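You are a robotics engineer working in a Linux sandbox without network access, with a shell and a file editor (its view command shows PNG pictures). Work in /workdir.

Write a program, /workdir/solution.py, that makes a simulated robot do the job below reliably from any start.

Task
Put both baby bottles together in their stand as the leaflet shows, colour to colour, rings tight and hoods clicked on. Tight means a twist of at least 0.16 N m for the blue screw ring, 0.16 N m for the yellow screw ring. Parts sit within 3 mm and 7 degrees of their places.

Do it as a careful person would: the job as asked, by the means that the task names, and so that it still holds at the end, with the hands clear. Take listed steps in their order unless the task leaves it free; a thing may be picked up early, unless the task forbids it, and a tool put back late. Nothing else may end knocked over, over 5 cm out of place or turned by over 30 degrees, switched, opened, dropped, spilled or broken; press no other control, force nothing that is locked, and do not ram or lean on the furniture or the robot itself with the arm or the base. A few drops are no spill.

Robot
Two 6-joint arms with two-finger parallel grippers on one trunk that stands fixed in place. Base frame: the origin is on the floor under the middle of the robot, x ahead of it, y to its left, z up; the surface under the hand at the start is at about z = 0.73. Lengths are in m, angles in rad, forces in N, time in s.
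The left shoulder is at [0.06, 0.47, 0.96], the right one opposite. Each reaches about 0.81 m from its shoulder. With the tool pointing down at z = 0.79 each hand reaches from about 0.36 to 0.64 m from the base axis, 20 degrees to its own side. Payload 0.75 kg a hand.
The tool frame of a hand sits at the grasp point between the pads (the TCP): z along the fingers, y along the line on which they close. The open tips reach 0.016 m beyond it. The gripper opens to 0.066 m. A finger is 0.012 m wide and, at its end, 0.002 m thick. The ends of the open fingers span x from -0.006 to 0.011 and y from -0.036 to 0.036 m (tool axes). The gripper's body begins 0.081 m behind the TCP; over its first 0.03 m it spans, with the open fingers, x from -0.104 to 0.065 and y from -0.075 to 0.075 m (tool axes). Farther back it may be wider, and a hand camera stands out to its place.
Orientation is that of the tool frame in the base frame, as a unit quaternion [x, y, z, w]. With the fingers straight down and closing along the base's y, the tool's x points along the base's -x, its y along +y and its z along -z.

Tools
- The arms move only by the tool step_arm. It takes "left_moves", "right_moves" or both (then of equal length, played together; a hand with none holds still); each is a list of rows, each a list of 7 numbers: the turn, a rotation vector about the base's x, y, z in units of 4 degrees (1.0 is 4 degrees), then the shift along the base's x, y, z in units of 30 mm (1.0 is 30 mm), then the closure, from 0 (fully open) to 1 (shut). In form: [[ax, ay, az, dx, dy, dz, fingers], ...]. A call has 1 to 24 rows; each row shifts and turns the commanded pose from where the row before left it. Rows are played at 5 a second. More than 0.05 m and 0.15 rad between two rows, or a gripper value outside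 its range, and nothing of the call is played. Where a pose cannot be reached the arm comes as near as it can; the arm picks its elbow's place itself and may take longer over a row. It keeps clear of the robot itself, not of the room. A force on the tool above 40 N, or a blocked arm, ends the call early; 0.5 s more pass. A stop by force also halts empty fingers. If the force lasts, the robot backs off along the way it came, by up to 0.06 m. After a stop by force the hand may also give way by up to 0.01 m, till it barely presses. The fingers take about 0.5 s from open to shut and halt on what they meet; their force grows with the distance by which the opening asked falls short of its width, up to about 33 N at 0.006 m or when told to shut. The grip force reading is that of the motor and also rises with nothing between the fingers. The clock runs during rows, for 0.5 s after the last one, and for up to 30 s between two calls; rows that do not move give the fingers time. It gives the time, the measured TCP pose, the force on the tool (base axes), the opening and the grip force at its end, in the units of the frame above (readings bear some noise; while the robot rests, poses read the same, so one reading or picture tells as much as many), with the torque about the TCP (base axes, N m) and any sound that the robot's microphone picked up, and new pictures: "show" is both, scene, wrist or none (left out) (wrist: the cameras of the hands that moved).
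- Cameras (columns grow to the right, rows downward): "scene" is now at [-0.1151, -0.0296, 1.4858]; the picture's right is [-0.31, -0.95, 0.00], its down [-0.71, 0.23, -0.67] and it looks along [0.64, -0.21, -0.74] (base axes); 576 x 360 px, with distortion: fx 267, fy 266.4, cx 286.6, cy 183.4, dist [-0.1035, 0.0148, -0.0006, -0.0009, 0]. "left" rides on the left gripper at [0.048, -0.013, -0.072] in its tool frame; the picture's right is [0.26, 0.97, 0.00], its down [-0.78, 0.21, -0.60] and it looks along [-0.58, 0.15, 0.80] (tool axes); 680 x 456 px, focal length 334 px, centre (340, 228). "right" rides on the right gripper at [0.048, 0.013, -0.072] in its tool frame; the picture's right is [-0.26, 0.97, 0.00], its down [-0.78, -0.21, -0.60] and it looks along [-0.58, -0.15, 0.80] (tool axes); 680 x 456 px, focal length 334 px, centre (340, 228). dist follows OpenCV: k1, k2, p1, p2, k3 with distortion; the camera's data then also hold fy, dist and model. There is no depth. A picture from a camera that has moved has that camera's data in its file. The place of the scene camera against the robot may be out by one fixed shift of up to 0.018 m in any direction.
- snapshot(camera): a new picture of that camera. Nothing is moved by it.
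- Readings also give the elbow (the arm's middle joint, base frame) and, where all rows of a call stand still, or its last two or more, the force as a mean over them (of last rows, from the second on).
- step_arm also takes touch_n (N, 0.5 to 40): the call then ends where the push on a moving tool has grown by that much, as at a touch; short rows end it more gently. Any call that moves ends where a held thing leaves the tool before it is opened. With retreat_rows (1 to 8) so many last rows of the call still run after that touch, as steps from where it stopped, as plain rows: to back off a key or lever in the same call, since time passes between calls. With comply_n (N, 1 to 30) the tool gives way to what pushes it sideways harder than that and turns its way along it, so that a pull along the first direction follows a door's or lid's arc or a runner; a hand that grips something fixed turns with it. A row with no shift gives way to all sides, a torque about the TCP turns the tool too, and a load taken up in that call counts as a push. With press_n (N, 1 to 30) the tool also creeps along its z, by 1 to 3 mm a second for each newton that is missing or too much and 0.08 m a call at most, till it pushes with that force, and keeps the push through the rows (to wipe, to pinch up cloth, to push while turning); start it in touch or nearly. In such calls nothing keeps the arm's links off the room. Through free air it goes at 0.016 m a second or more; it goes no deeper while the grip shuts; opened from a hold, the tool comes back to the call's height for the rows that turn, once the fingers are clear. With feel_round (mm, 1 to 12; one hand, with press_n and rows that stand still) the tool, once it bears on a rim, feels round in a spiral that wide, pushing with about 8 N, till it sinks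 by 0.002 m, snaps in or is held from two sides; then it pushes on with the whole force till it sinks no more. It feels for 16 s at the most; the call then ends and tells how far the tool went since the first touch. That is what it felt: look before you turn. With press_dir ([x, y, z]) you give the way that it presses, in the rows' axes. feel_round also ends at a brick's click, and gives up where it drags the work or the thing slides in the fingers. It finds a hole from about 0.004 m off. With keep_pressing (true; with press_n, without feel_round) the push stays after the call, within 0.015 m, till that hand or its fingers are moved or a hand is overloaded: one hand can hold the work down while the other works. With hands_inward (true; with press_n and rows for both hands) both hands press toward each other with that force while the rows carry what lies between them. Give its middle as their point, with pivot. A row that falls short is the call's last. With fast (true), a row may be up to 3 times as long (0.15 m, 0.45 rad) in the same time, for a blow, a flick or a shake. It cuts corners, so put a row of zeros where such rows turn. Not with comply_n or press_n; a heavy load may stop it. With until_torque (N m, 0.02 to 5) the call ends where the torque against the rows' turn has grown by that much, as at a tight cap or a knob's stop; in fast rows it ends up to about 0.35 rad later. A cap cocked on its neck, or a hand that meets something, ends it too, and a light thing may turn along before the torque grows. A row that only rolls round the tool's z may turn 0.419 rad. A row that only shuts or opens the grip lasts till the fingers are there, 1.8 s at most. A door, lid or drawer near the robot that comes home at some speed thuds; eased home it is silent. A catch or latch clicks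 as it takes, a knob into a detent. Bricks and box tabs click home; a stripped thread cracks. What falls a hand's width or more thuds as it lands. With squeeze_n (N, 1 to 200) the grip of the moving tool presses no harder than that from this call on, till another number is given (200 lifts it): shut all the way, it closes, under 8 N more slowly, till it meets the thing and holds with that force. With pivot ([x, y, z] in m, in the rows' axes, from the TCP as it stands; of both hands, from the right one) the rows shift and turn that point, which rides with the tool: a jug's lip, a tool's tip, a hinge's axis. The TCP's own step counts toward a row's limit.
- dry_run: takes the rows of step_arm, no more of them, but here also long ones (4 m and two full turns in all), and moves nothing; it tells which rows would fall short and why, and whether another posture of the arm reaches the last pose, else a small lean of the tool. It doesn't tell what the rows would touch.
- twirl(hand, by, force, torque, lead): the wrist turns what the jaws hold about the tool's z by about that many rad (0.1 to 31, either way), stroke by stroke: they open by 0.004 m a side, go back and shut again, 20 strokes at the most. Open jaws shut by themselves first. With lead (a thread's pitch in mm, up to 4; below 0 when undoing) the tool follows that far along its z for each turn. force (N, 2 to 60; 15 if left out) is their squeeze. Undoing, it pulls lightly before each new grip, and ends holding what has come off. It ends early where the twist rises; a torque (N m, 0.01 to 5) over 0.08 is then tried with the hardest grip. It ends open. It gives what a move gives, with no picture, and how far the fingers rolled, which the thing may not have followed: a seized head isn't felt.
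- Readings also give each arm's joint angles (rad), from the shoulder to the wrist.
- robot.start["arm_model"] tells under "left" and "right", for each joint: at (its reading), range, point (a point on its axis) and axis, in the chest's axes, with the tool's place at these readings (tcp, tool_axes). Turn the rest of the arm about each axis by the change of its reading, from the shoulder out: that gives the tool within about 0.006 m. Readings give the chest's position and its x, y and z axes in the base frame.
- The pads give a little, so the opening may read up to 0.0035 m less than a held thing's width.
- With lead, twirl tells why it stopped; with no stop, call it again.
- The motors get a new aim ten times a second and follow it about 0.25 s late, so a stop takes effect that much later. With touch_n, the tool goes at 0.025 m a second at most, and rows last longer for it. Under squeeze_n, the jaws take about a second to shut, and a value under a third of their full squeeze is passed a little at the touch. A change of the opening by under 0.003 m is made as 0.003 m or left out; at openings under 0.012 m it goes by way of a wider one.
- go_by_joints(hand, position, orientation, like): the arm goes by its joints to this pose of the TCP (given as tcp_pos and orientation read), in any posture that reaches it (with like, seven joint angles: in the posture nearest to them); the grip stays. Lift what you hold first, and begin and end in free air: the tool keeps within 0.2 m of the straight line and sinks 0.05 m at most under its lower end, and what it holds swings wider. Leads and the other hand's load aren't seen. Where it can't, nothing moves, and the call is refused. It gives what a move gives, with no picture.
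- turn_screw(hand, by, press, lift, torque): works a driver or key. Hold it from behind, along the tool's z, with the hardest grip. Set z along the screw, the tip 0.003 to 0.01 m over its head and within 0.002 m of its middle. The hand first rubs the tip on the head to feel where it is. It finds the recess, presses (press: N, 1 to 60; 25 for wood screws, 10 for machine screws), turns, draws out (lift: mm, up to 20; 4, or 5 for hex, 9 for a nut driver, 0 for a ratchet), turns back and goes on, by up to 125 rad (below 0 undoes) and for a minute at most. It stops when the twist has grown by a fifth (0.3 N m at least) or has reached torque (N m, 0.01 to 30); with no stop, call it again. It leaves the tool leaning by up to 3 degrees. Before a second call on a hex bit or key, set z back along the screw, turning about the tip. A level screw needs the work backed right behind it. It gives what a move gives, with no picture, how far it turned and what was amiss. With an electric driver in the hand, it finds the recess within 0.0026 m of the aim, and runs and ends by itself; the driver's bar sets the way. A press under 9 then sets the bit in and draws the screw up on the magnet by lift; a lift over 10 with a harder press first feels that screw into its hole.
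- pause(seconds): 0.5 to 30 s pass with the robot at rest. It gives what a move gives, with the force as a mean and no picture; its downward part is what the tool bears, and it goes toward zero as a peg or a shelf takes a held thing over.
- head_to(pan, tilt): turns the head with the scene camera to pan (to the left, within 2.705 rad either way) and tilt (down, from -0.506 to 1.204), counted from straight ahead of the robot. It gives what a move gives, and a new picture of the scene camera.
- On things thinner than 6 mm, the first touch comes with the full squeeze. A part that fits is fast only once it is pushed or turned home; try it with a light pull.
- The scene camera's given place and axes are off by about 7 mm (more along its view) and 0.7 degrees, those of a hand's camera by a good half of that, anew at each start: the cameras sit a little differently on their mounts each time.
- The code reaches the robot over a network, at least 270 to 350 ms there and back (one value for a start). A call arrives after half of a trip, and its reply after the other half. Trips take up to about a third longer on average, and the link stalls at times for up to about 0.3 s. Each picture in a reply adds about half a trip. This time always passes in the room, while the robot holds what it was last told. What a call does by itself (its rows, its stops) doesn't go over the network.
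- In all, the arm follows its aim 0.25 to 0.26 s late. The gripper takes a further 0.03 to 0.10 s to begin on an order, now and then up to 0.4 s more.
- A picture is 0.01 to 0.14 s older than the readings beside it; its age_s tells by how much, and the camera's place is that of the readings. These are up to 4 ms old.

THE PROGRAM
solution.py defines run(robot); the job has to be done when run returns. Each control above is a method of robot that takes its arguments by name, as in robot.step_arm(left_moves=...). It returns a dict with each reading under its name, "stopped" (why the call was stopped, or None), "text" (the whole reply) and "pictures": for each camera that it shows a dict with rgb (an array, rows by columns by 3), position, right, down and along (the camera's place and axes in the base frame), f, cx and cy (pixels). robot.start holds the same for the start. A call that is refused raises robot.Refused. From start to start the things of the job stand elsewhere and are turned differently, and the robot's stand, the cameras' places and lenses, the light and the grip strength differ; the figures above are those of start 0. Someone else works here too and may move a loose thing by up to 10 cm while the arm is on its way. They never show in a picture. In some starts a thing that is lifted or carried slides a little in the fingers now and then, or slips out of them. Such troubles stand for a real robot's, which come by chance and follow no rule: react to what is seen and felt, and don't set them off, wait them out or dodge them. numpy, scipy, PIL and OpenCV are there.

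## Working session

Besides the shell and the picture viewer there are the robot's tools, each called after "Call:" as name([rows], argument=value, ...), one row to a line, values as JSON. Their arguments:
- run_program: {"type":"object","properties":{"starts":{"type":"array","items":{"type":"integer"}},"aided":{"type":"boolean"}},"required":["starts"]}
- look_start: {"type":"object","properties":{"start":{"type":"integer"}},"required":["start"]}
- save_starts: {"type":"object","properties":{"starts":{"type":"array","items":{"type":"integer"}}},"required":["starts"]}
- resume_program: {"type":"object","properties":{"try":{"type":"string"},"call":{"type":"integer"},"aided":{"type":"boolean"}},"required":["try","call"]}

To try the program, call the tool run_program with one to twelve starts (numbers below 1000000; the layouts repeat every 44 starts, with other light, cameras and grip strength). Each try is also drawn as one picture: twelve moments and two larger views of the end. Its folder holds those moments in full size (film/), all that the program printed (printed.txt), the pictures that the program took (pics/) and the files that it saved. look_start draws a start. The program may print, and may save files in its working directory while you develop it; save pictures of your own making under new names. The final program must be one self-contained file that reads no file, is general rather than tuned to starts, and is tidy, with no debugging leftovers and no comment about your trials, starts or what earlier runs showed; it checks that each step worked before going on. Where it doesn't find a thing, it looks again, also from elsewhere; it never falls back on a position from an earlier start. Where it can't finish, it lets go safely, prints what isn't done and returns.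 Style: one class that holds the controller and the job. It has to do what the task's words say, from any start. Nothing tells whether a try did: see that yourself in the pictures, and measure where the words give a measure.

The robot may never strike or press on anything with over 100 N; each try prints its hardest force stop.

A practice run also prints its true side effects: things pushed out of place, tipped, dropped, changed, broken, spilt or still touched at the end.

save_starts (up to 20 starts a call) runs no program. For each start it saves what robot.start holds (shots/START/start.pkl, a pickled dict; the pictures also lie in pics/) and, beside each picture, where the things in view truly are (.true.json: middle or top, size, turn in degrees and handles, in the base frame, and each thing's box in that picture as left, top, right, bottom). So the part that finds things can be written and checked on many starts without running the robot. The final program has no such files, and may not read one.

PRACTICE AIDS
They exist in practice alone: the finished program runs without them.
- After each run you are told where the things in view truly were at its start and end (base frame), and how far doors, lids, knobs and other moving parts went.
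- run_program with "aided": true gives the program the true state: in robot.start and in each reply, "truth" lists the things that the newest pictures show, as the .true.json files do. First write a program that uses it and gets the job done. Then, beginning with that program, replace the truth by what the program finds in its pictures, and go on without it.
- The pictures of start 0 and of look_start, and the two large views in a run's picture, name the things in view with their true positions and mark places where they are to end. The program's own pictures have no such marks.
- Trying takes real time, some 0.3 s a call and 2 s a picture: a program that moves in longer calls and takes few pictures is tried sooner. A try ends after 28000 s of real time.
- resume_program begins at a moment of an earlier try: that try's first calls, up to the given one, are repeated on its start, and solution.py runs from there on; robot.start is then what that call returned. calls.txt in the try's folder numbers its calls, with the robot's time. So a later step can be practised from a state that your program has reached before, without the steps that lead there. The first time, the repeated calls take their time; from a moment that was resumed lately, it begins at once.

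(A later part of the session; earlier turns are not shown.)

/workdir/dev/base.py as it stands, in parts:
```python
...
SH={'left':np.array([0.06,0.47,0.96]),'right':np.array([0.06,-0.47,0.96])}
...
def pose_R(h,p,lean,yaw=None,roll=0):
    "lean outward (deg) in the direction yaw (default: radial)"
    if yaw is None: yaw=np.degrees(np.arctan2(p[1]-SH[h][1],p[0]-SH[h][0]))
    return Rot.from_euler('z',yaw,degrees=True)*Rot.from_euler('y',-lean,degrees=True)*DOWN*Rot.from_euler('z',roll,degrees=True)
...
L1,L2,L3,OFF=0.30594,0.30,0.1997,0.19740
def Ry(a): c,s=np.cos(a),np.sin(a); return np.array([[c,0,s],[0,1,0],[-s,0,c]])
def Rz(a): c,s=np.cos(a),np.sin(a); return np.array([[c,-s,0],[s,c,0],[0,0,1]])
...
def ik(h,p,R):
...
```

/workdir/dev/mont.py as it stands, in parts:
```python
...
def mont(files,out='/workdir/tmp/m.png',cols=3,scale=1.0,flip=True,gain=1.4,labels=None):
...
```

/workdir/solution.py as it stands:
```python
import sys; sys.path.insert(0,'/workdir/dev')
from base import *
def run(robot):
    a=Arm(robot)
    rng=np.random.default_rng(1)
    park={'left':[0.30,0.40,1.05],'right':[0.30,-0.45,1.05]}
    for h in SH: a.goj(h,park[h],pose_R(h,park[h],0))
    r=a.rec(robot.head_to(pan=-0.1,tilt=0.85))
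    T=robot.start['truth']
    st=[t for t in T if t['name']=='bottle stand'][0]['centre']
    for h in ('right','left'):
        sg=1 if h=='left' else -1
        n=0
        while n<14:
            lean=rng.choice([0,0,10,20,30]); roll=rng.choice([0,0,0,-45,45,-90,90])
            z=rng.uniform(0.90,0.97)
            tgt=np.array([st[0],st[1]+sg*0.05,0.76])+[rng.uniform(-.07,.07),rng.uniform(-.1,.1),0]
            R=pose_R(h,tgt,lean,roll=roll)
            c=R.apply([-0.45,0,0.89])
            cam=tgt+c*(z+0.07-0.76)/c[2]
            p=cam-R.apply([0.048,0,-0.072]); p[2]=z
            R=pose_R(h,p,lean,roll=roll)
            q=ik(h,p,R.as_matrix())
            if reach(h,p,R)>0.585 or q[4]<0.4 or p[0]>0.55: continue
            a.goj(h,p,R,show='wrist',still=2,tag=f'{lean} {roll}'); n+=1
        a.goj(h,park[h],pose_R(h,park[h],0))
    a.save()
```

Call:
run_program(starts=[1,2,6,10], aided=true)

```text
start 1: the program crashed; ended at 20 s after 7 calls; force stops 0; side effects: none; picture: runs/009_start1/film.png
truly, at the start (base frame, m): blue baby bottle middle [0.429, -0.172, 0.796], turned -128.0 degrees; bottle teat middle [0.335, -0.182, 0.764], turned -79.0 degrees; yellow baby bottle middle [0.54, -0.058, 0.796], turned 168.0 degrees; bottle teat middle [0.554, 0.034, 0.764], turned 157.0 degrees; blue screw ring middle [0.547, -0.175, 0.75], turned -160.0 degrees; blue bottle hood middle [0.409, 0.138, 0.764], turned -177.0 degrees; yellow screw ring middle [0.33, 0.121, 0.75], turned 137.0 degrees; yellow bottle hood middle [0.464, -0.333, 0.754], turned 120.0 degrees; bottle stand middle [0.45, -0.015, 0.759], turned -90.0 degrees; green draining board middle [0.42, -0.015, 0.735], turned -90.0 degrees; bottle leaflet middle [0.743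, 0.06, 0.863], turned -101.0 degrees
truly, at the end (base frame, m): blue baby bottle middle [0.429, -0.172, 0.796], turned -128.0 degrees; bottle teat middle [0.335, -0.182, 0.764], turned -79.0 degrees; yellow baby bottle middle [0.54, -0.058, 0.796], turned 168.0 degrees; bottle teat middle [0.554, 0.034, 0.764], turned 157.0 degrees; blue screw ring middle [0.547, -0.175, 0.75], turned -160.0 degrees; blue bottle hood middle [0.409, 0.138, 0.764], turned -177.0 degrees; yellow screw ring middle [0.33, 0.121, 0.75], turned 137.0 degrees; yellow bottle hood middle [0.464, -0.333, 0.754], turned 120.0 degrees; green draining board middle [0.42, -0.015, 0.735], turned -90.0 degrees; bottle stand middle [0.45, -0.015, 0.759], turned -90.0 degrees
 t=3.1 left cmd[0.3  0.4  1.05] reach 0.383 err_mm[ 2.2 -3.3  6.4] rot[-1.   0.4 -0.2] F[4.4, -2.4, 2.8] T[0.01, -0.07, 0.07] w0.066 gf0.1 None []
 t=6.0 right cmd[ 0.3  -0.45  1.05] reach 0.377 err_mm[4.9 3.8 3.8] rot[ 0.7 -0.1 -0.3] F[4.0, 1.3, 2.2] T[0.04, -0.04, -0.06] w0.066 gf0.1 None []
10 -45 t=11.5 right cmd[ 0.3973 -0.1087  0.9665] reach 0.503 err_mm[-3.  -3.1 -0.3] rot[-0.2  1.9 -0.2] F[-5.9, -5.0, -0.8] T[-0.08, -0.05, -0.04] w0.066 gf0.0 None []
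0 0 t=14.3 right cmd[ 0.4412 -0.1317  0.9296] reach 0.537 err_mm[-3.4 -0.1 -1.6] rot[0.6 0.7 0.6] F[-6.4, -5.6, -2.0] T[0.1, -0.02, 0.07] w0.066 gf0.0 None []
20 -45 t=17.1 right cmd[ 0.4408 -0.1826  0.9019] reach 0.429 err_mm[-2.8  1.6 -7.9] rot[-0.2  2.4  0.5] F[5.2, 4.9, -1.1] T[-0.07, 0.04, -0.04] w0.066 gf0.0 None []
30 0 t=20.1 right cmd[ 0.2009 -0.3162  0.9552] reach 0.200 err_mm[39.6 16.1 10.1] rot[-4.1 -1.4  1.4] F[5.8, -2.4, -3.5] T[0.04, -0.05, -0.02] w0.066 gf0.0 stopped in row 11 (right hand): the arm was blocked (upper arm on something outside); the commanded pose is now the measured one ['the right upper arm leant on something, up to 67 N', 'hardest press of base, trunk or arm so far: 67 N', 'stops so far: 1', 'stopped in row 11 (right hand): the arm was blocked (upper arm on something outside); the commanded pose is now the measured one']
Traceback (most recent call last):
  File "solution.py", line 25, in run
    a.goj(h,p,R,show='wrist',still=2,tag=f'{lean} {roll}'); n+=1
    ~~~~~^^^^^^^^^^^^^^^^^^^^^^^^^^^^^^^^^^^^^^^^^^^^^^^^^
  File "/workdir/dev/base.py", line 82, in goj
    assert r['stopped'] is None and 'out of reach' not in r['text']
           ^^^^^^^^^^^^^^^^^^^^^^^^^^^^^^^^^^^^^^^^^^^^^^^^^^^^^^^^
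AssertionError

start 2: the program crashed; ended at 20 s after 7 calls; force stops 0; side effects: none; picture: runs/009_start2/film.png
truly, at the start (base frame, m): blue baby bottle middle [0.554, -0.03, 0.796], turned -142.0 degrees; bottle teat middle [0.306, -0.074, 0.764], turned 68.0 degrees; yellow baby bottle middle [0.476, -0.168, 0.796], turned 111.0 degrees; bottle teat middle [0.331, 0.056, 0.764], turned 71.0 degrees; blue screw ring middle [0.515, -0.259, 0.75], turned -61.0 degrees; blue bottle hood middle [0.43, 0.217, 0.764], turned 90.0 degrees; yellow screw ring middle [0.323, 0.223, 0.75], turned -40.0 degrees; yellow bottle hood middle [0.385, -0.238, 0.764], turned 79.0 degrees; bottle stand middle [0.45, -0.015, 0.759], turned -90.0 degrees; green draining board middle [0.42, -0.015, 0.735], turned -90.0 degrees; bottle leaflet middle [0.712, 0.096, 0.863], turned -91.0 degrees
truly, at the end (base frame, m): blue baby bottle middle [0.554, -0.03, 0.796], turned -142.0 degrees; bottle teat middle [0.306, -0.074, 0.764], turned 68.0 degrees; yellow baby bottle middle [0.476, -0.168, 0.796], turned 111.0 degrees; bottle teat middle [0.331, 0.056, 0.764], turned 71.0 degrees; blue screw ring middle [0.515, -0.259, 0.75], turned -61.0 degrees; blue bottle hood middle [0.43, 0.217, 0.764], turned 90.0 degrees; yellow screw ring middle [0.323, 0.223, 0.75], turned -40.0 degrees; yellow bottle hood middle [0.385, -0.238, 0.764], turned 79.0 degrees; green draining board middle [0.42, -0.015, 0.735], turned -90.0 degrees; bottle stand middle [0.45, -0.015, 0.759], turned -90.0 degrees
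 t=3.0 left cmd[0.3  0.4  1.05] reach 0.383 err_mm[ 2.6 -3.4  6.8] rot[-1.   0.   0.3] F[3.8, -1.7, 2.8] T[0.03, -0.04, 0.12] w0.0661 gf0.1 None []
 t=5.6 right cmd[ 0.3  -0.45  1.05] reach 0.377 err_mm[0.3 1.6 3. ] rot[0.6 0.3 0.2] F[3.5, 1.6, 2.0] T[-0.04, 0.1, -0.09] w0.0661 gf0.1 None []
10 -45 t=11.0 right cmd[ 0.3973 -0.1087  0.9665] reach 0.503 err_mm[-3.1 -3.5 -2. ] rot[-0.2  1.9 -0.1] F[-5.6, -4.9, -1.2] T[-0.1, 0.05, -0.1] w0.0661 gf0.1 None []
0 0 t=13.7 right cmd[ 0.4412 -0.1317  0.9296] reach 0.537 err_mm[-4.3 -0.7 -2.4] rot[0.4 1.  0.5] F[-6.7, -5.0, -0.8] T[0.05, -0.02, 0.05] w0.0661 gf0.2 None []
20 -45 t=16.6 right cmd[ 0.4408 -0.1826  0.9019] reach 0.429 err_mm[-3.6 -0.7 -8.2] rot[-0.2  2.2  0.4] F[4.9, 4.9, -1.3] T[-0.09, 0.1, -0.06] w0.0661 gf0.0 None []
30 0 t=19.7 right cmd[ 0.2009 -0.3162  0.9552] reach 0.200 err_mm[20.9 12.8  9.5] rot[-2.6  0.   2.8] F[0.5, -0.8, -2.5] T[-0.14, 0.06, 0.06] w0.0661 gf0.0 stopped in row 11 (right hand): the arm was blocked (upper arm on something outside); the commanded pose is now the measured one ['the right upper arm leant on something, up to 36 N', 'hardest press of base, trunk or arm so far: 36 N', 'stops so far: 1', 'stopped in row 11 (right hand): the arm was blocked (upper arm on something outside); the commanded pose is now the measured one']
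Traceback (most recent call last):
  File "solution.py", line 25, in run
    a.goj(h,p,R,show='wrist',still=2,tag=f'{lean} {roll}'); n+=1
    ~~~~~^^^^^^^^^^^^^^^^^^^^^^^^^^^^^^^^^^^^^^^^^^^^^^^^^
  File "/workdir/dev/base.py", line 82, in goj
    assert r['stopped'] is None and 'out of reach' not in r['text']
           ^^^^^^^^^^^^^^^^^^^^^^^^^^^^^^^^^^^^^^^^^^^^^^^^^^^^^^^^
AssertionError

start 6: the program crashed; ended at 20 s after 7 calls; force stops 0; side effects: none; picture: runs/009_start6/film.png
truly, at the start (base frame, m): blue baby bottle middle [0.492, 0.125, 0.796], turned -143.0 degrees; bottle teat middle [0.314, 0.048, 0.764], turned 24.0 degrees; yellow baby bottle middle [0.411, -0.214, 0.796], turned 112.0 degrees; bottle teat middle [0.5, 0.017, 0.764], turned -30.0 degrees; blue screw ring middle [0.283, -0.314, 0.75], turned -75.0 degrees; blue bottle hood middle [0.345, 0.13, 0.764], turned 180.0 degrees; yellow screw ring middle [0.501, -0.07, 0.75], turned 109.0 degrees; yellow bottle hood middle [0.297, -0.085, 0.764], turned 179.0 degrees; bottle stand middle [0.4, -0.065, 0.759], turned -90.0 degrees; green draining board middle [0.37, -0.065, 0.735], turned -90.0 degrees; bottle leaflet middle [0.69, -0.029, 0.863], turned -92.0 degrees
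truly, at the end (base frame, m): blue baby bottle middle [0.492, 0.125, 0.796], turned -143.0 degrees; bottle teat middle [0.314, 0.048, 0.764], turned 24.0 degrees; yellow baby bottle middle [0.411, -0.214, 0.796], turned 112.0 degrees; bottle teat middle [0.5, 0.017, 0.764], turned -30.0 degrees; blue screw ring middle [0.283, -0.314, 0.75], turned -75.0 degrees; blue bottle hood middle [0.345, 0.13, 0.764], turned 180.0 degrees; yellow screw ring middle [0.501, -0.07, 0.75], turned 109.0 degrees; yellow bottle hood middle [0.297, -0.085, 0.764], turned 179.0 degrees; green draining board middle [0.37, -0.065, 0.735], turned -90.0 degrees; bottle stand middle [0.4, -0.065, 0.759], turned -90.0 degrees
 t=3.3 left cmd[0.3  0.4  1.05] reach 0.383 err_mm[ 2.6 -2.1  4.2] rot[-1.   0.6  0.2] F[4.2, -1.6, 1.7] T[0.04, 0.05, 0.08] w0.066 gf0.1 None []
 t=5.7 right cmd[ 0.3  -0.45  1.05] reach 0.377 err_mm[1.4 2.9 4.1] rot[ 0.5 -0.3 -0.4] F[3.9, 1.5, 2.3] T[0.06, -0.04, -0.07] w0.066 gf0.1 None []
10 -45 t=10.9 right cmd[ 0.3505 -0.1588  0.9665] reach 0.441 err_mm[-1.4 -3.6 -1. ] rot[ 0.   1.4 -0.3] F[-3.0, -3.6, -0.6] T[-0.08, 0.05, -0.06] w0.066 gf0.0 None []
0 0 t=13.6 right cmd[ 0.3908 -0.1813  0.9296] reach 0.471 err_mm[-3.4 -1.6  0.7] rot[0.4 0.5 0.5] F[-4.4, -3.6, -0.2] T[0.06, 0.03, 0.06] w0.066 gf0.0 None []
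20 -45 t=16.2 right cmd[ 0.3905 -0.2325  0.9019] reach 0.363 err_mm[-1.8  1.4 -2.8] rot[0.1 1.5 0.2] F[3.9, 3.0, -0.9] T[-0.03, 0.03, -0.06] w0.066 gf0.0 None []
30 0 t=19.3 right cmd[ 0.1525 -0.3677  0.9552] reach 0.173 err_mm[29.5 17.4 21.9] rot[-3.6 -0.9  3.8] F[-0.6, -2.0, -2.2] T[-0.03, 0.12, -0.04] w0.066 gf0.0 stopped in row 11 (right hand): the arm was blocked (upper arm on something outside); the commanded pose is now the measured one ['the right upper arm leant on something, up to 38 N', 'hardest press of base, trunk or arm so far: 37 N', 'stops so far: 1', 'stopped in row 11 (right hand): the arm was blocked (upper arm on something outside); the commanded pose is now the measured one']
Traceback (most recent call last):
  File "solution.py", line 25, in run
    a.goj(h,p,R,show='wrist',still=2,tag=f'{lean} {roll}'); n+=1
    ~~~~~^^^^^^^^^^^^^^^^^^^^^^^^^^^^^^^^^^^^^^^^^^^^^^^^^
  File "/workdir/dev/base.py", line 82, in goj
    assert r['stopped'] is None and 'out of reach' not in r['text']
           ^^^^^^^^^^^^^^^^^^^^^^^^^^^^^^^^^^^^^^^^^^^^^^^^^^^^^^^^
AssertionError

start 10: the program crashed; ended at 42 s after 14 calls; force stops 0; side effects: none; picture: runs/009_start10/film.png
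truly, at the start (base frame, m): blue baby bottle middle [0.606, 0.135, 0.796], turned 150.0 degrees; bottle teat middle [0.353, -0.127, 0.764], turned 3.0 degrees; yellow baby bottle middle [0.389, -0.259, 0.796], turned -162.0 degrees; bottle teat middle [0.362, 0.057, 0.764], turned 134.0 degrees; blue screw ring middle [0.521, -0.326, 0.74], turned -128.0 degrees; blue bottle hood middle [0.473, 0.177, 0.764], turned -172.0 degrees; yellow screw ring middle [0.36, 0.199, 0.75], turned 83.0 degrees; yellow bottle hood middle [0.491, -0.169, 0.764], turned -11.0 degrees; green draining board middle [0.47, -0.015, 0.735], turned -90.0 degrees; bottle stand middle [0.5, -0.015, 0.759], turned -90.0 degrees
truly, at the end (base frame, m): blue baby bottle middle [0.606, 0.135, 0.796], turned 150.0 degrees; bottle teat middle [0.353, -0.127, 0.764], turned 3.0 degrees; yellow baby bottle middle [0.389, -0.259, 0.796], turned -162.0 degrees; bottle teat middle [0.362, 0.057, 0.764], turned 134.0 degrees; blue screw ring middle [0.521, -0.326, 0.74], turned -128.0 degrees; blue bottle hood middle [0.473, 0.177, 0.764], turned -172.0 degrees; yellow screw ring middle [0.36, 0.199, 0.75], turned 83.0 degrees; yellow bottle hood middle [0.491, -0.169, 0.764], turned -11.0 degrees
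] T[0.02, -0.06, 0.07] w0.0659 gf0.0 None []
20 -45 t=17.3 right cmd[ 0.4839 -0.1799  0.9019] reach 0.464 err_mm[-4.8  1.8 -8.4] rot[-0.3  2.6  0.3] F[7.0, 5.3, -0.5] T[-0.08, 0.07, -0.06] w0.0659 gf0.2 None []
30 0 t=20.7 right cmd[ 0.2357 -0.3014  0.9552] reach 0.221 err_mm[ 0.7 -0.6  4.2] rot[0.4 0.6 0.9] F[3.2, 1.9, 2.2] T[-0.13, 0.04, 0.06] w0.0659 gf0.2 None []
30 0 t=22.3 right cmd[ 0.245  -0.304   0.9282] reach 0.205 err_mm[-1.  -0.1  6.5] rot[1.1 0.3 0.7] F[-2.0, 2.1, 4.0] T[-0.1, 0.09, -0.02] w0.0659 gf0.0 None []
20 90 t=26.1 right cmd[ 0.3931 -0.082   0.9507] reach 0.478 err_mm[-1.2 -5.9 -3.6] rot[-0.9 -0.6 -0.1] F[-4.8, -6.4, -1.4] T[-0.01, -0.06, 0.06] w0.0659 gf0.0 None []
20 0 t=29.8 right cmd[ 0.3204 -0.2768  0.9679] reach 0.322 err_mm[0.3 2.5 1.3] rot[0.3 0.9 0.2] F[2.8, 3.3, 0.7] T[-0.03, 0.04, -0.07] w0.0659 gf0.2 None []
10 45 t=33.2 right cmd[ 0.3943 -0.0114  0.9544] reach 0.566 err_mm[-1.3 -6.7 -5.1] rot[-0.1  0.3  0.2] F[-6.5, -8.8, -2.6] T[-0.01, -0.07, 0.07] w0.0659 gf0.1 None []
10 0 t=36.0 right cmd[ 0.3933 -0.2264  0.937 ] reach 0.416 err_mm[-1.9  1.5 -3.7] rot[0.3 1.3 0. ] F[6.0, 3.9, -0.4] T[-0.03, 0.07, -0.11] w0.0659 gf0.0 None []
10 45 t=38.4 right cmd[ 0.3847 -0.1243  0.9597] reach 0.482 err_mm[-2.  -5.  -2.5] rot[0.2 0.1 0.2] F[-5.0, -5.8, -3.0] T[0.03, -0.07, 0.06] w0.0659 gf0.1 None []
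30 0 t=41.7 right cmd[ 0.2007 -0.3561  0.9562] reach 0.188 err_mm[20.5 17.5 16.8] rot[-0.6  5.8 -4.3] F[2.1, -2.5, -3.3] T[0.01, -0.04, 0.09] w0.0659 gf0.1 stopped in row 12 (right hand): the arm was blocked (upper arm on something outside); the commanded pose is now the measured one ['the right upper arm leant on something, up to 41 N', 'hardest press of base, trunk or arm so far: 40 N', 'stops so far: 1', 'stopped in row 12 (right hand): the arm was blocked (upper arm on something outside); the commanded pose is now the measured one']
Traceback (most recent call last):
  File "solution.py", line 25, in run
    a.goj(h,p,R,show='wrist',still=2,tag=f'{lean} {roll}'); n+=1
    ~~~~~^^^^^^^^^^^^^^^^^^^^^^^^^^^^^^^^^^^^^^^^^^^^^^^^^
  File "/workdir/dev/base.py", line 82, in goj
    assert r['stopped'] is None and 'out of reach' not in r['text']
           ^^^^^^^^^^^^^^^^^^^^^^^^^^^^^^^^^^^^^^^^^^^^^^^^^^^^^^^^
AssertionError
```

```bash
cd /workdir; python3 - <<'E'
import sys; sys.path.insert(0,'dev')
from base import *
np.set_printoptions(linewidth=200,suppress=True,precision=3)
for p in ([0.2009+.04,-0.3162+.016,0.9552+.01],[0.22,-0.303,0.965],[0.182,-0.35,0.977],[0.2357,-0.3014,0.9552],[0.221,-0.338,0.973]):
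    R=pose_R('right',p,27).as_matrix(); q=ik('right',p,R); print(q, SH['right']+Rz(q[0])@Ry(q[1]+OFF)@[0,0,L1])
lo=[]
for i in range(60):
    d=pickle.load(open(f'shots/{i}/start.pkl','rb'))
    lo.append(list(d['right_elbow'])+[d['right_joint angles'][1]]+list(d['right_tcp_pos'])+list(d['left_tcp_pos'])+d['head pan, tilt'])
lo=np.array(lo); print(lo.min(0)); print(lo.max(0))
E
sed -i "s/or p\[0\]>0.55: continue/or p[0]>0.55 or q[1]<-0.25: continue/" solution.py
sed -i "s/^        print(f\"{tag} t=/        print(file=open('notes.txt','a'),end='\\\\n',sep='',*[f\"{tag} t=/; s/{r\['stopped'\]} {extra}\")/{r['stopped']} {extra}\"])/" dev/base.py; grep -n "notes.txt" dev/base.py | cut -c1-150; python3 -c "import sys; sys.path.insert(0,'dev'); import base"
```

```text
[ 0.754 -0.626  2.519  0.     0.777 -0.   ] [-0.033 -0.557  1.238]
[ 0.807 -0.699  2.558  0.     0.811  0.   ] [-0.042 -0.576  1.228]
[ 0.777 -0.995  2.628 -0.     1.037 -0.   ] [-0.096 -0.624  1.174]
[ 0.765 -0.63   2.557  0.     0.743 -0.   ] [-0.033 -0.559  1.238]
[ 0.687 -0.813  2.581 -0.     0.902 -0.   ] [-0.077 -0.582  1.21 ]
[ 0.046 -0.478  1.222 -0.25   0.262 -0.404  0.973  0.269 -0.038  0.948 -0.428  0.682]
[ 0.18  -0.331  1.266  0.347  0.461 -0.074  1.078  0.396  0.219  1.075  0.307  1.138]
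41:        print(file=open('notes.txt','a'),end='\n',sep='',*[f"{tag} t={r['t']} {h} cmd{np.round(s.cp[h],4)} reach {reach(h,s.cp[h],s.cR[h]):.3f} err
```

Call:
run_program(starts=[1,2,6,10], aided=true)

```text
start 1: the program ran to its end; ended at 101 s after 34 calls; force stops 0; side effects: none; picture: runs/010_start1/film.png
truly, at the start (base frame, m): blue baby bottle middle [0.429, -0.172, 0.796], turned -128.0 degrees; bottle teat middle [0.335, -0.182, 0.764], turned -79.0 degrees; yellow baby bottle middle [0.54, -0.058, 0.796], turned 168.0 degrees; bottle teat middle [0.554, 0.034, 0.764], turned 157.0 degrees; blue screw ring middle [0.547, -0.175, 0.75], turned -160.0 degrees; blue bottle hood middle [0.409, 0.138, 0.764], turned -177.0 degrees; yellow screw ring middle [0.33, 0.121, 0.75], turned 137.0 degrees; yellow bottle hood middle [0.464, -0.333, 0.754], turned 120.0 degrees; bottle stand middle [0.45, -0.015, 0.759], turned -90.0 degrees; green draining board middle [0.42, -0.015, 0.735], turned -90.0 degrees; bottle leaflet middle [0.743, 0.06, 0.863], turned -101.0 degrees
truly, at the end (base frame, m): blue baby bottle middle [0.429, -0.172, 0.796], turned -128.0 degrees; bottle teat middle [0.335, -0.182, 0.764], turned -79.0 degrees; yellow baby bottle middle [0.54, -0.058, 0.796], turned 168.0 degrees; bottle teat middle [0.554, 0.034, 0.764], turned 157.0 degrees; blue screw ring middle [0.547, -0.175, 0.75], turned -160.0 degrees; blue bottle hood middle [0.409, 0.138, 0.764], turned -177.0 degrees; yellow screw ring middle [0.33, 0.121, 0.75], turned 137.0 degrees; yellow bottle hood middle [0.464, -0.333, 0.754], turned 120.0 degrees

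start 2: the program ran to its end; ended at 100 s after 34 calls; force stops 0; side effects: none; picture: runs/010_start2/film.png
truly, at the start (base frame, m): blue baby bottle middle [0.554, -0.03, 0.796], turned -142.0 degrees; bottle teat middle [0.306, -0.074, 0.764], turned 68.0 degrees; yellow baby bottle middle [0.476, -0.168, 0.796], turned 111.0 degrees; bottle teat middle [0.331, 0.056, 0.764], turned 71.0 degrees; blue screw ring middle [0.515, -0.259, 0.75], turned -61.0 degrees; blue bottle hood middle [0.43, 0.217, 0.764], turned 90.0 degrees; yellow screw ring middle [0.323, 0.223, 0.75], turned -40.0 degrees; yellow bottle hood middle [0.385, -0.238, 0.764], turned 79.0 degrees; bottle stand middle [0.45, -0.015, 0.759], turned -90.0 degrees; green draining board middle [0.42, -0.015, 0.735], turned -90.0 degrees; bottle leaflet middle [0.712, 0.096, 0.863], turned -91.0 degrees
truly, at the end (base frame, m): blue baby bottle middle [0.554, -0.03, 0.796], turned -142.0 degrees; bottle teat middle [0.306, -0.074, 0.764], turned 68.0 degrees; yellow baby bottle middle [0.476, -0.168, 0.796], turned 111.0 degrees; bottle teat middle [0.331, 0.056, 0.764], turned 71.0 degrees; blue screw ring middle [0.515, -0.259, 0.75], turned -61.0 degrees; blue bottle hood middle [0.43, 0.217, 0.764], turned 90.0 degrees; yellow screw ring middle [0.323, 0.223, 0.75], turned -40.0 degrees; yellow bottle hood middle [0.385, -0.238, 0.764], turned 79.0 degrees

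start 6: the program ran to its end; ended at 105 s after 34 calls; force stops 0; side effects: none; picture: runs/010_start6/film.png
truly, at the start (base frame, m): blue baby bottle middle [0.492, 0.125, 0.796], turned -143.0 degrees; bottle teat middle [0.314, 0.048, 0.764], turned 24.0 degrees; yellow baby bottle middle [0.411, -0.214, 0.796], turned 112.0 degrees; bottle teat middle [0.5, 0.017, 0.764], turned -30.0 degrees; blue screw ring middle [0.283, -0.314, 0.75], turned -75.0 degrees; blue bottle hood middle [0.345, 0.13, 0.764], turned 180.0 degrees; yellow screw ring middle [0.501, -0.07, 0.75], turned 109.0 degrees; yellow bottle hood middle [0.297, -0.085, 0.764], turned 179.0 degrees; bottle stand middle [0.4, -0.065, 0.759], turned -90.0 degrees; green draining board middle [0.37, -0.065, 0.735], turned -90.0 degrees; bottle leaflet middle [0.69, -0.029, 0.863], turned -92.0 degrees
truly, at the end (base frame, m): blue baby bottle middle [0.492, 0.125, 0.796], turned -143.0 degrees; bottle teat middle [0.314, 0.048, 0.764], turned 24.0 degrees; yellow baby bottle middle [0.411, -0.214, 0.796], turned 112.0 degrees; bottle teat middle [0.5, 0.017, 0.764], turned -30.0 degrees; blue screw ring middle [0.283, -0.314, 0.75], turned -75.0 degrees; blue bottle hood middle [0.345, 0.13, 0.764], turned 180.0 degrees; yellow screw ring middle [0.501, -0.07, 0.75], turned 109.0 degrees; yellow bottle hood middle [0.297, -0.085, 0.764], turned 179.0 degrees

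start 10: the program ran to its end; ended at 104 s after 34 calls; force stops 0; side effects: none; picture: runs/010_start10/film.png
truly, at the start (base frame, m): blue baby bottle middle [0.606, 0.135, 0.796], turned 150.0 degrees; bottle teat middle [0.353, -0.127, 0.764], turned 3.0 degrees; yellow baby bottle middle [0.389, -0.259, 0.796], turned -162.0 degrees; bottle teat middle [0.362, 0.057, 0.764], turned 134.0 degrees; blue screw ring middle [0.521, -0.326, 0.74], turned -128.0 degrees; blue bottle hood middle [0.473, 0.177, 0.764], turned -172.0 degrees; yellow screw ring middle [0.36, 0.199, 0.75], turned 83.0 degrees; yellow bottle hood middle [0.491, -0.169, 0.764], turned -11.0 degrees; green draining board middle [0.47, -0.015, 0.735], turned -90.0 degrees; bottle stand middle [0.5, -0.015, 0.759], turned -90.0 degrees
truly, at the end (base frame, m): blue baby bottle middle [0.606, 0.135, 0.796], turned 150.0 degrees; bottle teat middle [0.353, -0.127, 0.764], turned 3.0 degrees; yellow baby bottle middle [0.389, -0.259, 0.796], turned -162.0 degrees; bottle teat middle [0.362, 0.057, 0.764], turned 134.0 degrees; blue screw ring middle [0.521, -0.326, 0.74], turned -128.0 degrees; blue bottle hood middle [0.473, 0.177, 0.764], turned -172.0 degrees; yellow screw ring middle [0.36, 0.199, 0.75], turned 83.0 degrees; yellow bottle hood middle [0.491, -0.169, 0.764], turned -11.0 degrees
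```

```bash
cd /workdir; cat > dev/vis.py <<'E'
import numpy as np, cv2
from scipy.spatial.transform import Rotation as Rot
def unit(v): return v/np.maximum(np.linalg.norm(v,axis=-1,keepdims=True),1e-12)
def rotv(v): return cv2.Rodrigues(np.asarray(v,float))[0]
class Shape:
    """Solid of revolution; outline in mm from the axis at the foot, outward and up; third entry 1 = visible crease."""
    def __init__(s,pts):
        pts=np.array([list(p)+[0]*(3-len(p)) for p in pts],float)
        s.rz=rz=pts[:,:2]/1000; s.h=rz[:,1].max(); s.r=rz[:,0].max()
        d=np.diff(rz,axis=0); ang=np.unwrap(np.arctan2(-d[:,0],d[:,1]))
        S=[]
        for i in range(len(d)):
            n=int(np.ceil(np.linalg.norm(d[i])/0.003))+1
            for t in np.linspace(0,1,n): S.append([*(rz[i]+t*d[i]),ang[i]])
        s.S=np.array(S)
        s.crease=[(*rz[i],ang[i-1],ang[i]) for i in range(1,len(d)) if pts[i,2]]
        g=np.zeros((int(s.h*4000)+4,int(s.r*4000)+4),np.uint8)
        poly=np.vstack([[0,rz[0,1]],rz,[0,rz[-1,1]]])
        cv2.fillPoly(g,[np.round(poly*4000*16).astype(np.int32)],1,shift=4)
        s.solid=cv2.erode(g,np.ones((3,3),np.uint8),borderType=cv2.BORDER_REPLICATE)>0
    def inside(s,P):
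        r=(np.hypot(P[...,0],P[...,1])*4000+.5).astype(int); z=np.floor(P[...,2]*4000+.5).astype(int)
        ok=(r<s.solid.shape[1])&(z>0)&(z<s.solid.shape[0])
        out=np.zeros(r.shape,bool); out[ok]=s.solid[z[ok],r[ok]]
        return out
    def hides(s,P,C):
        "points (own frame) that this solid hides from C"
        d=C-P; L=np.linalg.norm(d,axis=1); d=d/L[:,None]
        a=d[:,0]**2+d[:,1]**2+1e-12; b=P[:,0]*d[:,0]+P[:,1]*d[:,1]; c=P[:,0]**2+P[:,1]**2-s.r**2
        q=b*b-a*c; sq=np.sqrt(np.maximum(q,0)); dz=np.where(abs(d[:,2])<1e-9,1e-9,d[:,2])
        z0,z1=-P[:,2]/dz,(s.h-P[:,2])/dz
        t0=np.maximum(np.maximum((-b-sq)/a,np.minimum(z0,z1)),0.0008); t1=np.minimum(np.minimum((-b+sq)/a,np.maximum(z0,z1)),L)
        k=np.flatnonzero((q>0)&(t1>t0)); out=np.zeros(len(P),bool)
        t=t0[k,None]+(t1-t0)[k,None]*np.linspace(0,1,48)
        out[k]=s.inside(P[k,None]+t[...,None]*d[k,None]).any(1)
        return out
    def contour(s,C,n=60):
        "points, normals of their sight planes, and whether they lie on the outline"
        rho=max(np.hypot(C[0],C[1]),1e-6); ph0=np.arctan2(C[1],C[0])
        r,z,a=s.S.T; nr,nz=np.cos(a),np.sin(a)
        ph=(np.arange(n)+.5)*2*np.pi/n-np.pi
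        F=nr[:,None]*(rho*np.cos(ph)-r[:,None])+(nz*(C[2]-z))[:,None]
        i,j=np.nonzero(F[:-1]*F[1:]<0); t=F[i,j]/(F[i,j]-F[i+1,j])
        same=(r[i]==r[i+1])&(z[i]==z[i+1]); k=same&(a[i+1]>a[i])
        i,j,t=i[k],j[k],t[k]
        R1,Z1,P1=r[i],z[i],ph[j]; NR=nr[i]*(1-t)+nr[i+1]*t; NZ=nz[i]*(1-t)+nz[i+1]*t
        with np.errstate(divide='ignore',invalid='ignore'): cs=(nr*r-nz*(C[2]-z))/(nr*rho)
        k=np.flatnonzero((abs(cs)<1)&(nr>1e-6)&(np.r_[0,np.hypot(np.diff(r),np.diff(z))]>0)); ac=np.arccos(cs[k]); k=np.r_[k,k]
        R1,Z1,P1=np.r_[R1,r[k]],np.r_[Z1,z[k]],np.r_[P1,ac,-ac]+ph0; NR=np.r_[NR,nr[k]]; NZ=np.r_[NZ,nz[k]]
        P=[np.c_[R1*np.cos(P1),R1*np.sin(P1),Z1]]; M=[unit(np.c_[NR*np.cos(P1),NR*np.sin(P1),NZ])]; K=[np.ones(len(R1),bool)]
        for rc,zc,a0,a1 in s.crease:
            f=lambda a:np.cos(a)*(rho*np.cos(ph)-rc)+np.sin(a)*(C[2]-zc)
            p=ph[(f(a0)>0)&(f(a1)>0)]+ph0
            Q=np.c_[rc*np.cos(p),rc*np.sin(p),zc+0*p]; T=np.c_[-np.sin(p),np.cos(p),0*p]
            P.append(Q); M.append(unit(np.cross(T,Q-C))); K.append(np.zeros(len(p),bool))
        P,M,K=np.vstack(P),np.vstack(M),np.concatenate(K)
        k=~s.hides(P+M*K[:,None]*0.0002,C)
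        return P[k],M[k],K[k]
def arc(r0,z0,a,b,t0,t1,n=6): return [(r0+a*np.cos(t),z0+b*np.sin(t)) for t in np.radians(np.linspace(t0,t1,n))]
PAR={'bottle':dict(R=27,zs=90,zn=100,rn=21.3,ri=19,H=112,b=2),
 'teat':dict(rp=17,zf=6,zf2=9,rf=21.5,rb=16,zb=19,zd=33,rn=5.5,rn2=6.2,zt=43,H=49),
 'ring':dict(R=26.6,z1=13,r2=24,H=21,rh=17),
 'hood':dict(R=26.5,r1=25.5,z1=22,H=48,e=1.0),
 'socket':dict(ro=32.5,ri=28.5,H=30)}
def make(kind,p):
    g=type('P',(),p)
    if kind=='bottle': return Shape([(0,0),(g.R-g.b,0),(g.R,g.b),(g.R,g.zs),(g.rn,g.zn),(g.rn,g.H,1),(g.ri,g.H,1),(g.ri,4),(0,4)])
    if kind=='teat': return Shape([(0,0),(g.rp,0),(g.rp,g.zf),(g.rf,g.zf),(g.rf,g.zf2,1),(g.rb,g.zf2)]+arc(0,g.zb,g.rb,g.zd-g.zb,0,np.degrees(np.arccos(g.rn/g.rb)),7)+arc(0,g.zt,g.rn2,g.H-g.zt,0,90,6))
    if kind=='ring': return Shape([(22,g.H-3),(22,0),(g.R,0),(g.R,g.z1,1),(g.r2,g.z1),(g.r2,g.H,1),(g.rh,g.H,1),(g.rh,g.H-3),(22,g.H-3)])
    if kind=='hood':
        t=np.radians(np.linspace(0,90,10)); 
        return Shape([(0,0),(g.R,0)]+list(zip(g.r1*np.abs(np.cos(t))**g.e*(t<1.57),g.z1+(g.H-g.z1)*np.sin(t)**g.e)))
    if kind=='socket': return Shape([(g.ri,0),(g.ro,0),(g.ro,g.H,1),(g.ri,g.H,1),(g.ri,0)])
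class Box:
    def __init__(s,sx,sy,h): s.e=np.array([sx/2,sy/2,h]); s.h=h
    def hides(s,P,C): return np.zeros(len(P),bool)
    def contour(s,C,n=0):
        P,M,K=[],[],[]
        for ax in (0,1):
            for sg in (-1,1):
                if sg*C[ax]>s.e[ax]: continue
                t=np.arange(-s.e[1-ax]+.006,s.e[1-ax]-.005,.006); Q=np.zeros((len(t),3)); Q[:,ax]=sg*s.e[ax]; Q[:,1-ax]=t; Q[:,2]=s.h
                m=unit(np.cross(np.eye(3)[1-ax],Q-C)); m*=np.sign(m[:,ax]*sg)[:,None]
                P.append(Q); M.append(m); K.append(np.ones(len(t),bool))
        return np.vstack(P),np.vstack(M),np.concatenate(K)
class View:
    def __init__(s,pic):
        s.R=np.array([pic['right'],pic['down'],pic['along']],float).T
        u,_,vt=np.linalg.svd(s.R); s.R=u@vt
        s.t=np.array(pic['position'],float); s.f=pic['f']; s.c=np.array([pic['cx'],pic['cy']])-0.5
        s.R0,s.t0=s.R.copy(),s.t.copy()
        s.rgb=pic['rgb']; s.img=cv2.GaussianBlur(s.rgb.astype(np.float32),(0,0),0.7)
    def project(s,P):
        Q=(P-s.t)@s.R
        return Q[...,:2]/np.maximum(Q[...,2:],1e-3)*s.f+s.c
    def sample(s,img,uv):
        sh=uv.shape[:-1]; uv=uv.astype(np.float32).reshape(-1,sh[-1],2)
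        return cv2.remap(img,uv,None,cv2.INTER_LINEAR,borderMode=cv2.BORDER_REPLICATE).reshape(*sh,-1)
class Thing:
    def __init__(s,kind,colour,shape,p,R=None): s.kind,s.colour,s.shape,s.p,s.R=kind,colour,shape,np.array(p,float),np.eye(3) if R is None else R
def outline(v,t,others=(),n=60):
    P,M,K=t.shape.contour((v.t-t.p)@t.R,n); W=P@t.R.T+t.p; N=unit(((M@t.R.T)@v.R)[:,:2]); uv=v.project(W)
    H,Wd=v.rgb.shape[:2]
    k=(uv[:,0]>3)&(uv[:,1]>3)&(uv[:,0]<Wd-4)&(uv[:,1]<H-4)&((W-v.t)@v.R[:,2]>0.02)
    for o in others:
        if o is not t and k.any(): k[k]&=~o.shape.hides((W[k]-o.p)@o.R,(v.t-o.p)@o.R)
    return P[k],uv[k],N[k],K[k]
def draw(v,things,s=2,gain=1.5,extra=None):
    im=np.clip(cv2.resize(v.rgb[...,::-1],None,fx=s,fy=s,interpolation=cv2.INTER_CUBIC)*gain,0,255).astype(np.uint8)
    for t in things:
        P,uv,N,K=outline(v,t,things)
        for p,k in zip((uv+.5)*s-.5,K): cv2.circle(im,tuple(np.round(p*8).astype(int)),8,(0,0,255) if k else (255,0,255),-1,shift=3)
    return im
def world(truth,shapes):
    out=[]
    for t in truth:
        n=t['name']; c=np.array(t['centre']); col=n.split()[0] if n.split()[0] in('blue','yellow') else None
        z=t['foot_top_z'][0]
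        if t['tilt']>2: continue
        if 'stand' in n:
            out.append(Thing('plate','white',Box(.09,.2,.008),[c[0],c[1],z]))
            out+= [Thing('socket',cc,shapes['socket'],[c[0],c[1]+dy,z+.008]) for cc,dy in (('blue',.05),('yellow',-.05))]
        elif 'board' in n: out.append(Thing('board','green',Box(.3,.56,.01),[c[0],c[1],z]))
        elif 'leaflet' not in n:
            k=n.split()[-1]; out.append(Thing(k,col or 'tan',shapes[k],[c[0],c[1],z]))
    return out
E
cat > tmp/t1.py <<'E'
import sys; sys.path.insert(0,'dev')
from vis import *; import pickle; from mont import mont
sh={k:make(k,p) for k,p in PAR.items()}
L=pickle.load(open('runs/010_start2/log.pkl','rb'))
W=world(L[0]['truth'],sh)
ims=[]
for d in L[4:8]+L[20:22]:
    for h,p in d['pictures'].items():
        ims.append(draw(View(p),W,1))
mont(ims,scale=0.9,gain=1)
E
python3 tmp/t1.py
```

```text
(no output)
```

View /workdir/tmp/m.png

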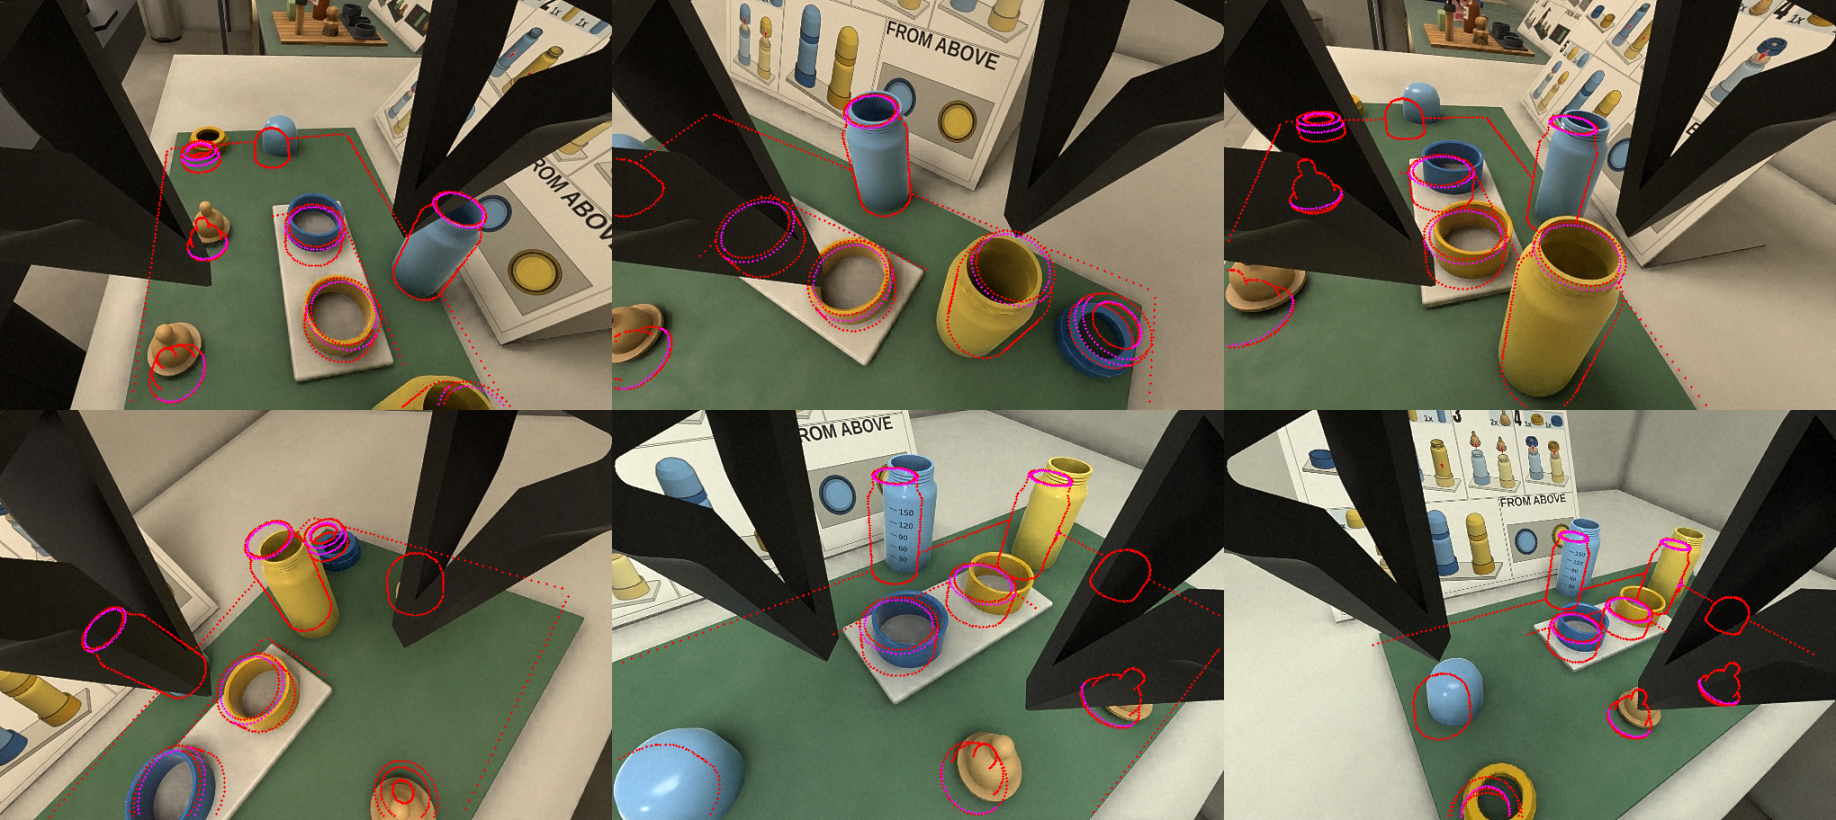

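```bash
cd /workdir; cat >> dev/vis.py <<'E'
def sig(x): return 1/(1+np.exp(-np.clip(x,-30,30)))
def classes(v):
    im=cv2.GaussianBlur(v.rgb.astype(np.float32),(0,0),1.0)
    l=np.log(im+8); lum=im.mean(2)
    ch=np.stack([l[...,0]-l[...,1],l[...,2]-l[...,1]],-1)
    k=(lum>np.percentile(lum,60))&(abs(ch[...,0]-.05)<.2)&(abs(ch[...,1]+.12)<.25)
    wb=np.median(ch[k],0); white=np.percentile(lum[k],70)
    u,w=ch[...,0]-wb[0],ch[...,1]-wb[1]
    v.u,v.w,v.lum,v.white=u,w,lum,white
    blue=sig((w-u-.28)/.05)*sig((w-.05)/.03); warm=sig((u-w-.38)/.06)*sig((u+.05)/.03)
    green=sig((-u-.17)/.04)*sig((.02-w)/.03)
    dark=sig((.36-lum/white)/.03)*(1-np.maximum(np.maximum(sig((w-u-.22)/.04),sig((u-w-.28)/.05)),sig((-u-.12)/.03)))
    white=sig((lum/white-.55)/.05)*(1-np.maximum(blue,warm))*(1-green)
    v.cls={'blue':blue,'yellow':warm,'tan':warm,'green':green,'dark':dark.astype(np.float32),'white':white}
    v.cls={k:x.astype(np.float32) for k,x in v.cls.items()}
def shift_search(v,t,others,span=36,step=2):
    P,uv,N,K=outline(v,t,others); uv,N=uv[K],N[K]
    if len(uv)<15: return None
    g=np.arange(-span,span+1,step); S=np.stack(np.meshgrid(g,g),-1).reshape(-1,1,2)
    c=v.cls[t.colour]; dk=v.cls['dark']
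    i,o=uv-3*N+S,uv+3*N+S
    sc=((v.sample(c,i)-v.sample(c,o))*(1-v.sample(dk,o))).mean((1,2))
    b=np.argmax(sc); return S[b,0],sc[b],P[K].mean(0)@t.R.T+t.p
def edges(v,t,others,L,n=60):
    P,uv,N,K=outline(v,t,others,n)
    if len(P)==0: return P,uv,N,np.zeros(0),K
    st=0.5 if L<=4 else 1.0; o=np.arange(-L-st,L+st+.01,st); T=N[:,::-1]*[-1,1]
    at=uv[:,None]+o[None,:,None]*N[:,None]
    f=lambda d:sum(v.sample(v.img,at+d*N[:,None]+k*T[:,None]) for k in(-1.5,0,1.5))/3
    a,b=f(-.8),f(.8); g=np.linalg.norm(a-b,axis=2)
    c=v.cls[t.colour]; dk=v.cls['dark']
    ci,co=v.sample(c,at-2.5*N[:,None])[...,0],v.sample(c,at+2.5*N[:,None])[...,0]
    ok=np.where(K[:,None],ci*(1-.6*co)*(1-v.sample(dk,at+3*N[:,None])[...,0]),ci*co)
    rel=g/(np.linalg.norm(a+b,axis=2)/2+30)
    peak=np.zeros_like(g,bool); peak[:,1:-1]=(g[:,1:-1]>=g[:,:-2])&(g[:,1:-1]>g[:,2:])
    sc=peak*ok*np.minimum(rel/.12,1+rel)*np.exp(-.5*(o/L)**2)
    j=np.clip(np.argmax(sc,1),1,len(o)-2); i=np.arange(len(P))
    y0,y1,y2=g[i,j-1],g[i,j],g[i,j+1]
    d=o[j]+st*np.clip(.5*(y0-y2)/np.minimum(y0-2*y1+y2,-1e-6),-.5,.5)
    w=np.clip(sc[i,j],0,1); k=w>.12
    return P[k],uv[k]+d[k,None]*N[k],N[k],w[k],K[k]
def fit_camera(v,things,coarse=True):
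    if not hasattr(v,'cls'): classes(v)
    from scipy.optimize import least_squares
    def moved(x,R,t): v.R=rotv(x[:3])@R; v.t=t+x[3:]
    if coarse:
        obs=[]
        for t in things:
            if t.kind in('plate','board'): continue
            r=shift_search(v,t,things)
            if r and r[1]>.25: obs.append((r[2],v.project(r[2])+r[0],r[1]))
        R,t=v.R.copy(),v.t.copy()
        def res(x):
            moved(x,R,t); return np.r_[np.concatenate([(v.project(P)-u)*s/2 for P,u,s in obs]),x[:3]/.08,x[3:]/.012]
        moved(least_squares(res,np.zeros(6),loss='cauchy',x_scale=[.05]*3+[.01]*3).x,R,t)
    for L in ((10,8,6,4,3,2,2) if coarse else (3,2,2)):
        E=[(t,*edges(v,t,things,L)) for t in things]
        W=np.vstack([P@t.R.T+t.p for t,P,*_ in E]); e,N,w=[np.concatenate([x[i] for x in E]) for i in(2,3,4)]
        R,t=v.R.copy(),v.t.copy()
        def res(x): moved(x,R,t); return ((v.project(W)-e)*N).sum(1)*np.sqrt(w)
        s=least_squares(res,np.zeros(6),loss='cauchy',f_scale=L/4,x_scale=[.05]*3+[.01]*3); r=res(s.x)
    return len(r),np.median(abs(r))
E
cat > tmp/t2.py <<'E'
import sys; sys.path.insert(0,'dev')
from vis import *; import pickle,json; from mont import mont
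np.set_printoptions(linewidth=200,suppress=True,precision=1)
sh={k:make(k,p) for k,p in PAR.items()}
out=[]
for run in ['010_start1','010_start2','010_start6','010_start10','006_start0']:
  L=pickle.load(open(f'runs/{run}/log.pkl','rb'))
  T={}
  for d in (L if run[:3]=='010' else L[:13]):
    for t in d.get('truth',[]): T.setdefault((t['name'],round(t['centre'][0]*20),round(t['centre'][1]*20)),t)
  W=world(T.values(),sh); ims=[]
  for i,d in enumerate(L[1:]):
    if run[:3]=='006' and i not in (1,6,7,8,9,10,11,12): continue
    for h,p in d['pictures'].items():
        if h=='scene': continue
        v=View(p); n,r=fit_camera(v,W)
        out.append(dict(run=run,i=i+1,h=h,R=v.R,t=v.t,n=n,r=r,pic=p,d={k:x for k,x in d.items() if k!='pictures'},truth=list(T.values())))
        if len(ims)<6 and i%4==0: ims.append(draw(v,W,1))
  print(run,[(o['n'],round(float(o['r']),2)) for o in out if o['run']==run])
  if run=='010_start2': mont(ims,scale=0.9,gain=1)
pickle.dump(out,open('tmp/cal.pkl','wb'))
E
time python3 tmp/t2.py
```

```text
010_start1 [(900, 0.34), (901, 0.36), (1005, 0.43), (1117, 0.39), (1002, 0.39), (1212, 0.4), (1122, 0.54), (1111, 0.44), (962, 0.39), (1007, 0.44), (1381, 0.39), (956, 0.38), (902, 0.39), (872, 0.37), (948, 0.44), (1063, 0.46), (1250, 0.42), (1135, 0.52), (1080, 0.46), (885, 0.42), (1321, 0.42), (1233, 0.45), (1329, 0.5), (1048, 0.41), (866, 0.41), (1260, 0.45), (1084, 0.42), (934, 0.45)]
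010_start2 [(1094, 0.32), (919, 0.35), (916, 0.34), (805, 0.32), (1033, 0.46), (1082, 0.36), (811, 0.41), (992, 0.31), (924, 0.43), (992, 0.36), (1395, 0.42), (622, 0.26), (870, 0.48), (591, 0.25), (669, 0.43), (881, 0.43), (966, 0.51), (953, 0.43), (847, 0.39), (742, 0.34), (1094, 0.43), (910, 0.39), (976, 0.49), (942, 0.5), (574, 0.5), (1008, 0.51), (858, 0.38), (701, 0.45)]
010_start6 [(1217, 0.44), (804, 0.35), (1064, 0.38), (761, 0.36), (968, 0.38), (813, 0.37), (1053, 0.39), (891, 0.46), (1114, 0.35), (1255, 0.37), (1041, 0.45), (1029, 0.48), (834, 0.37), (902, 0.45), (964, 0.5), (965, 0.41), (1136, 0.41), (1159, 0.37), (936, 0.44), (963, 0.38), (1126, 0.4), (1231, 0.36), (957, 0.42), (848, 0.36), (1161, 0.45), (1076, 0.38), (1031, 0.42), (1331, 0.4)]
010_start10 [(948, 0.3), (519, 0.39), (685, 0.53), (770, 0.34), (647, 0.52), (1091, 0.38), (745, 0.29), (730, 0.46), (843, 0.33), (1196, 0.39), (676, 0.31), (564, 0.48), (524, 0.46), (1096, 0.43), (605, 0.39), (881, 0.41), (902, 0.32), (967, 0.4), (861, 0.38), (663, 0.41), (943, 0.51), (824, 0.36), (526, 0.47), (1030, 0.57), (939, 0.46), (744, 0.38), (852, 0.53), (1009, 0.48)]
006_start0 [(703, 0.35), (732, 0.42), (386, 0.42), (435, 0.57), (461, 0.54), (635, 0.44), (602, 0.45), (602, 0.49)]
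real	0m30.586s
user	0m31.059s
sys	0m0.941s
```

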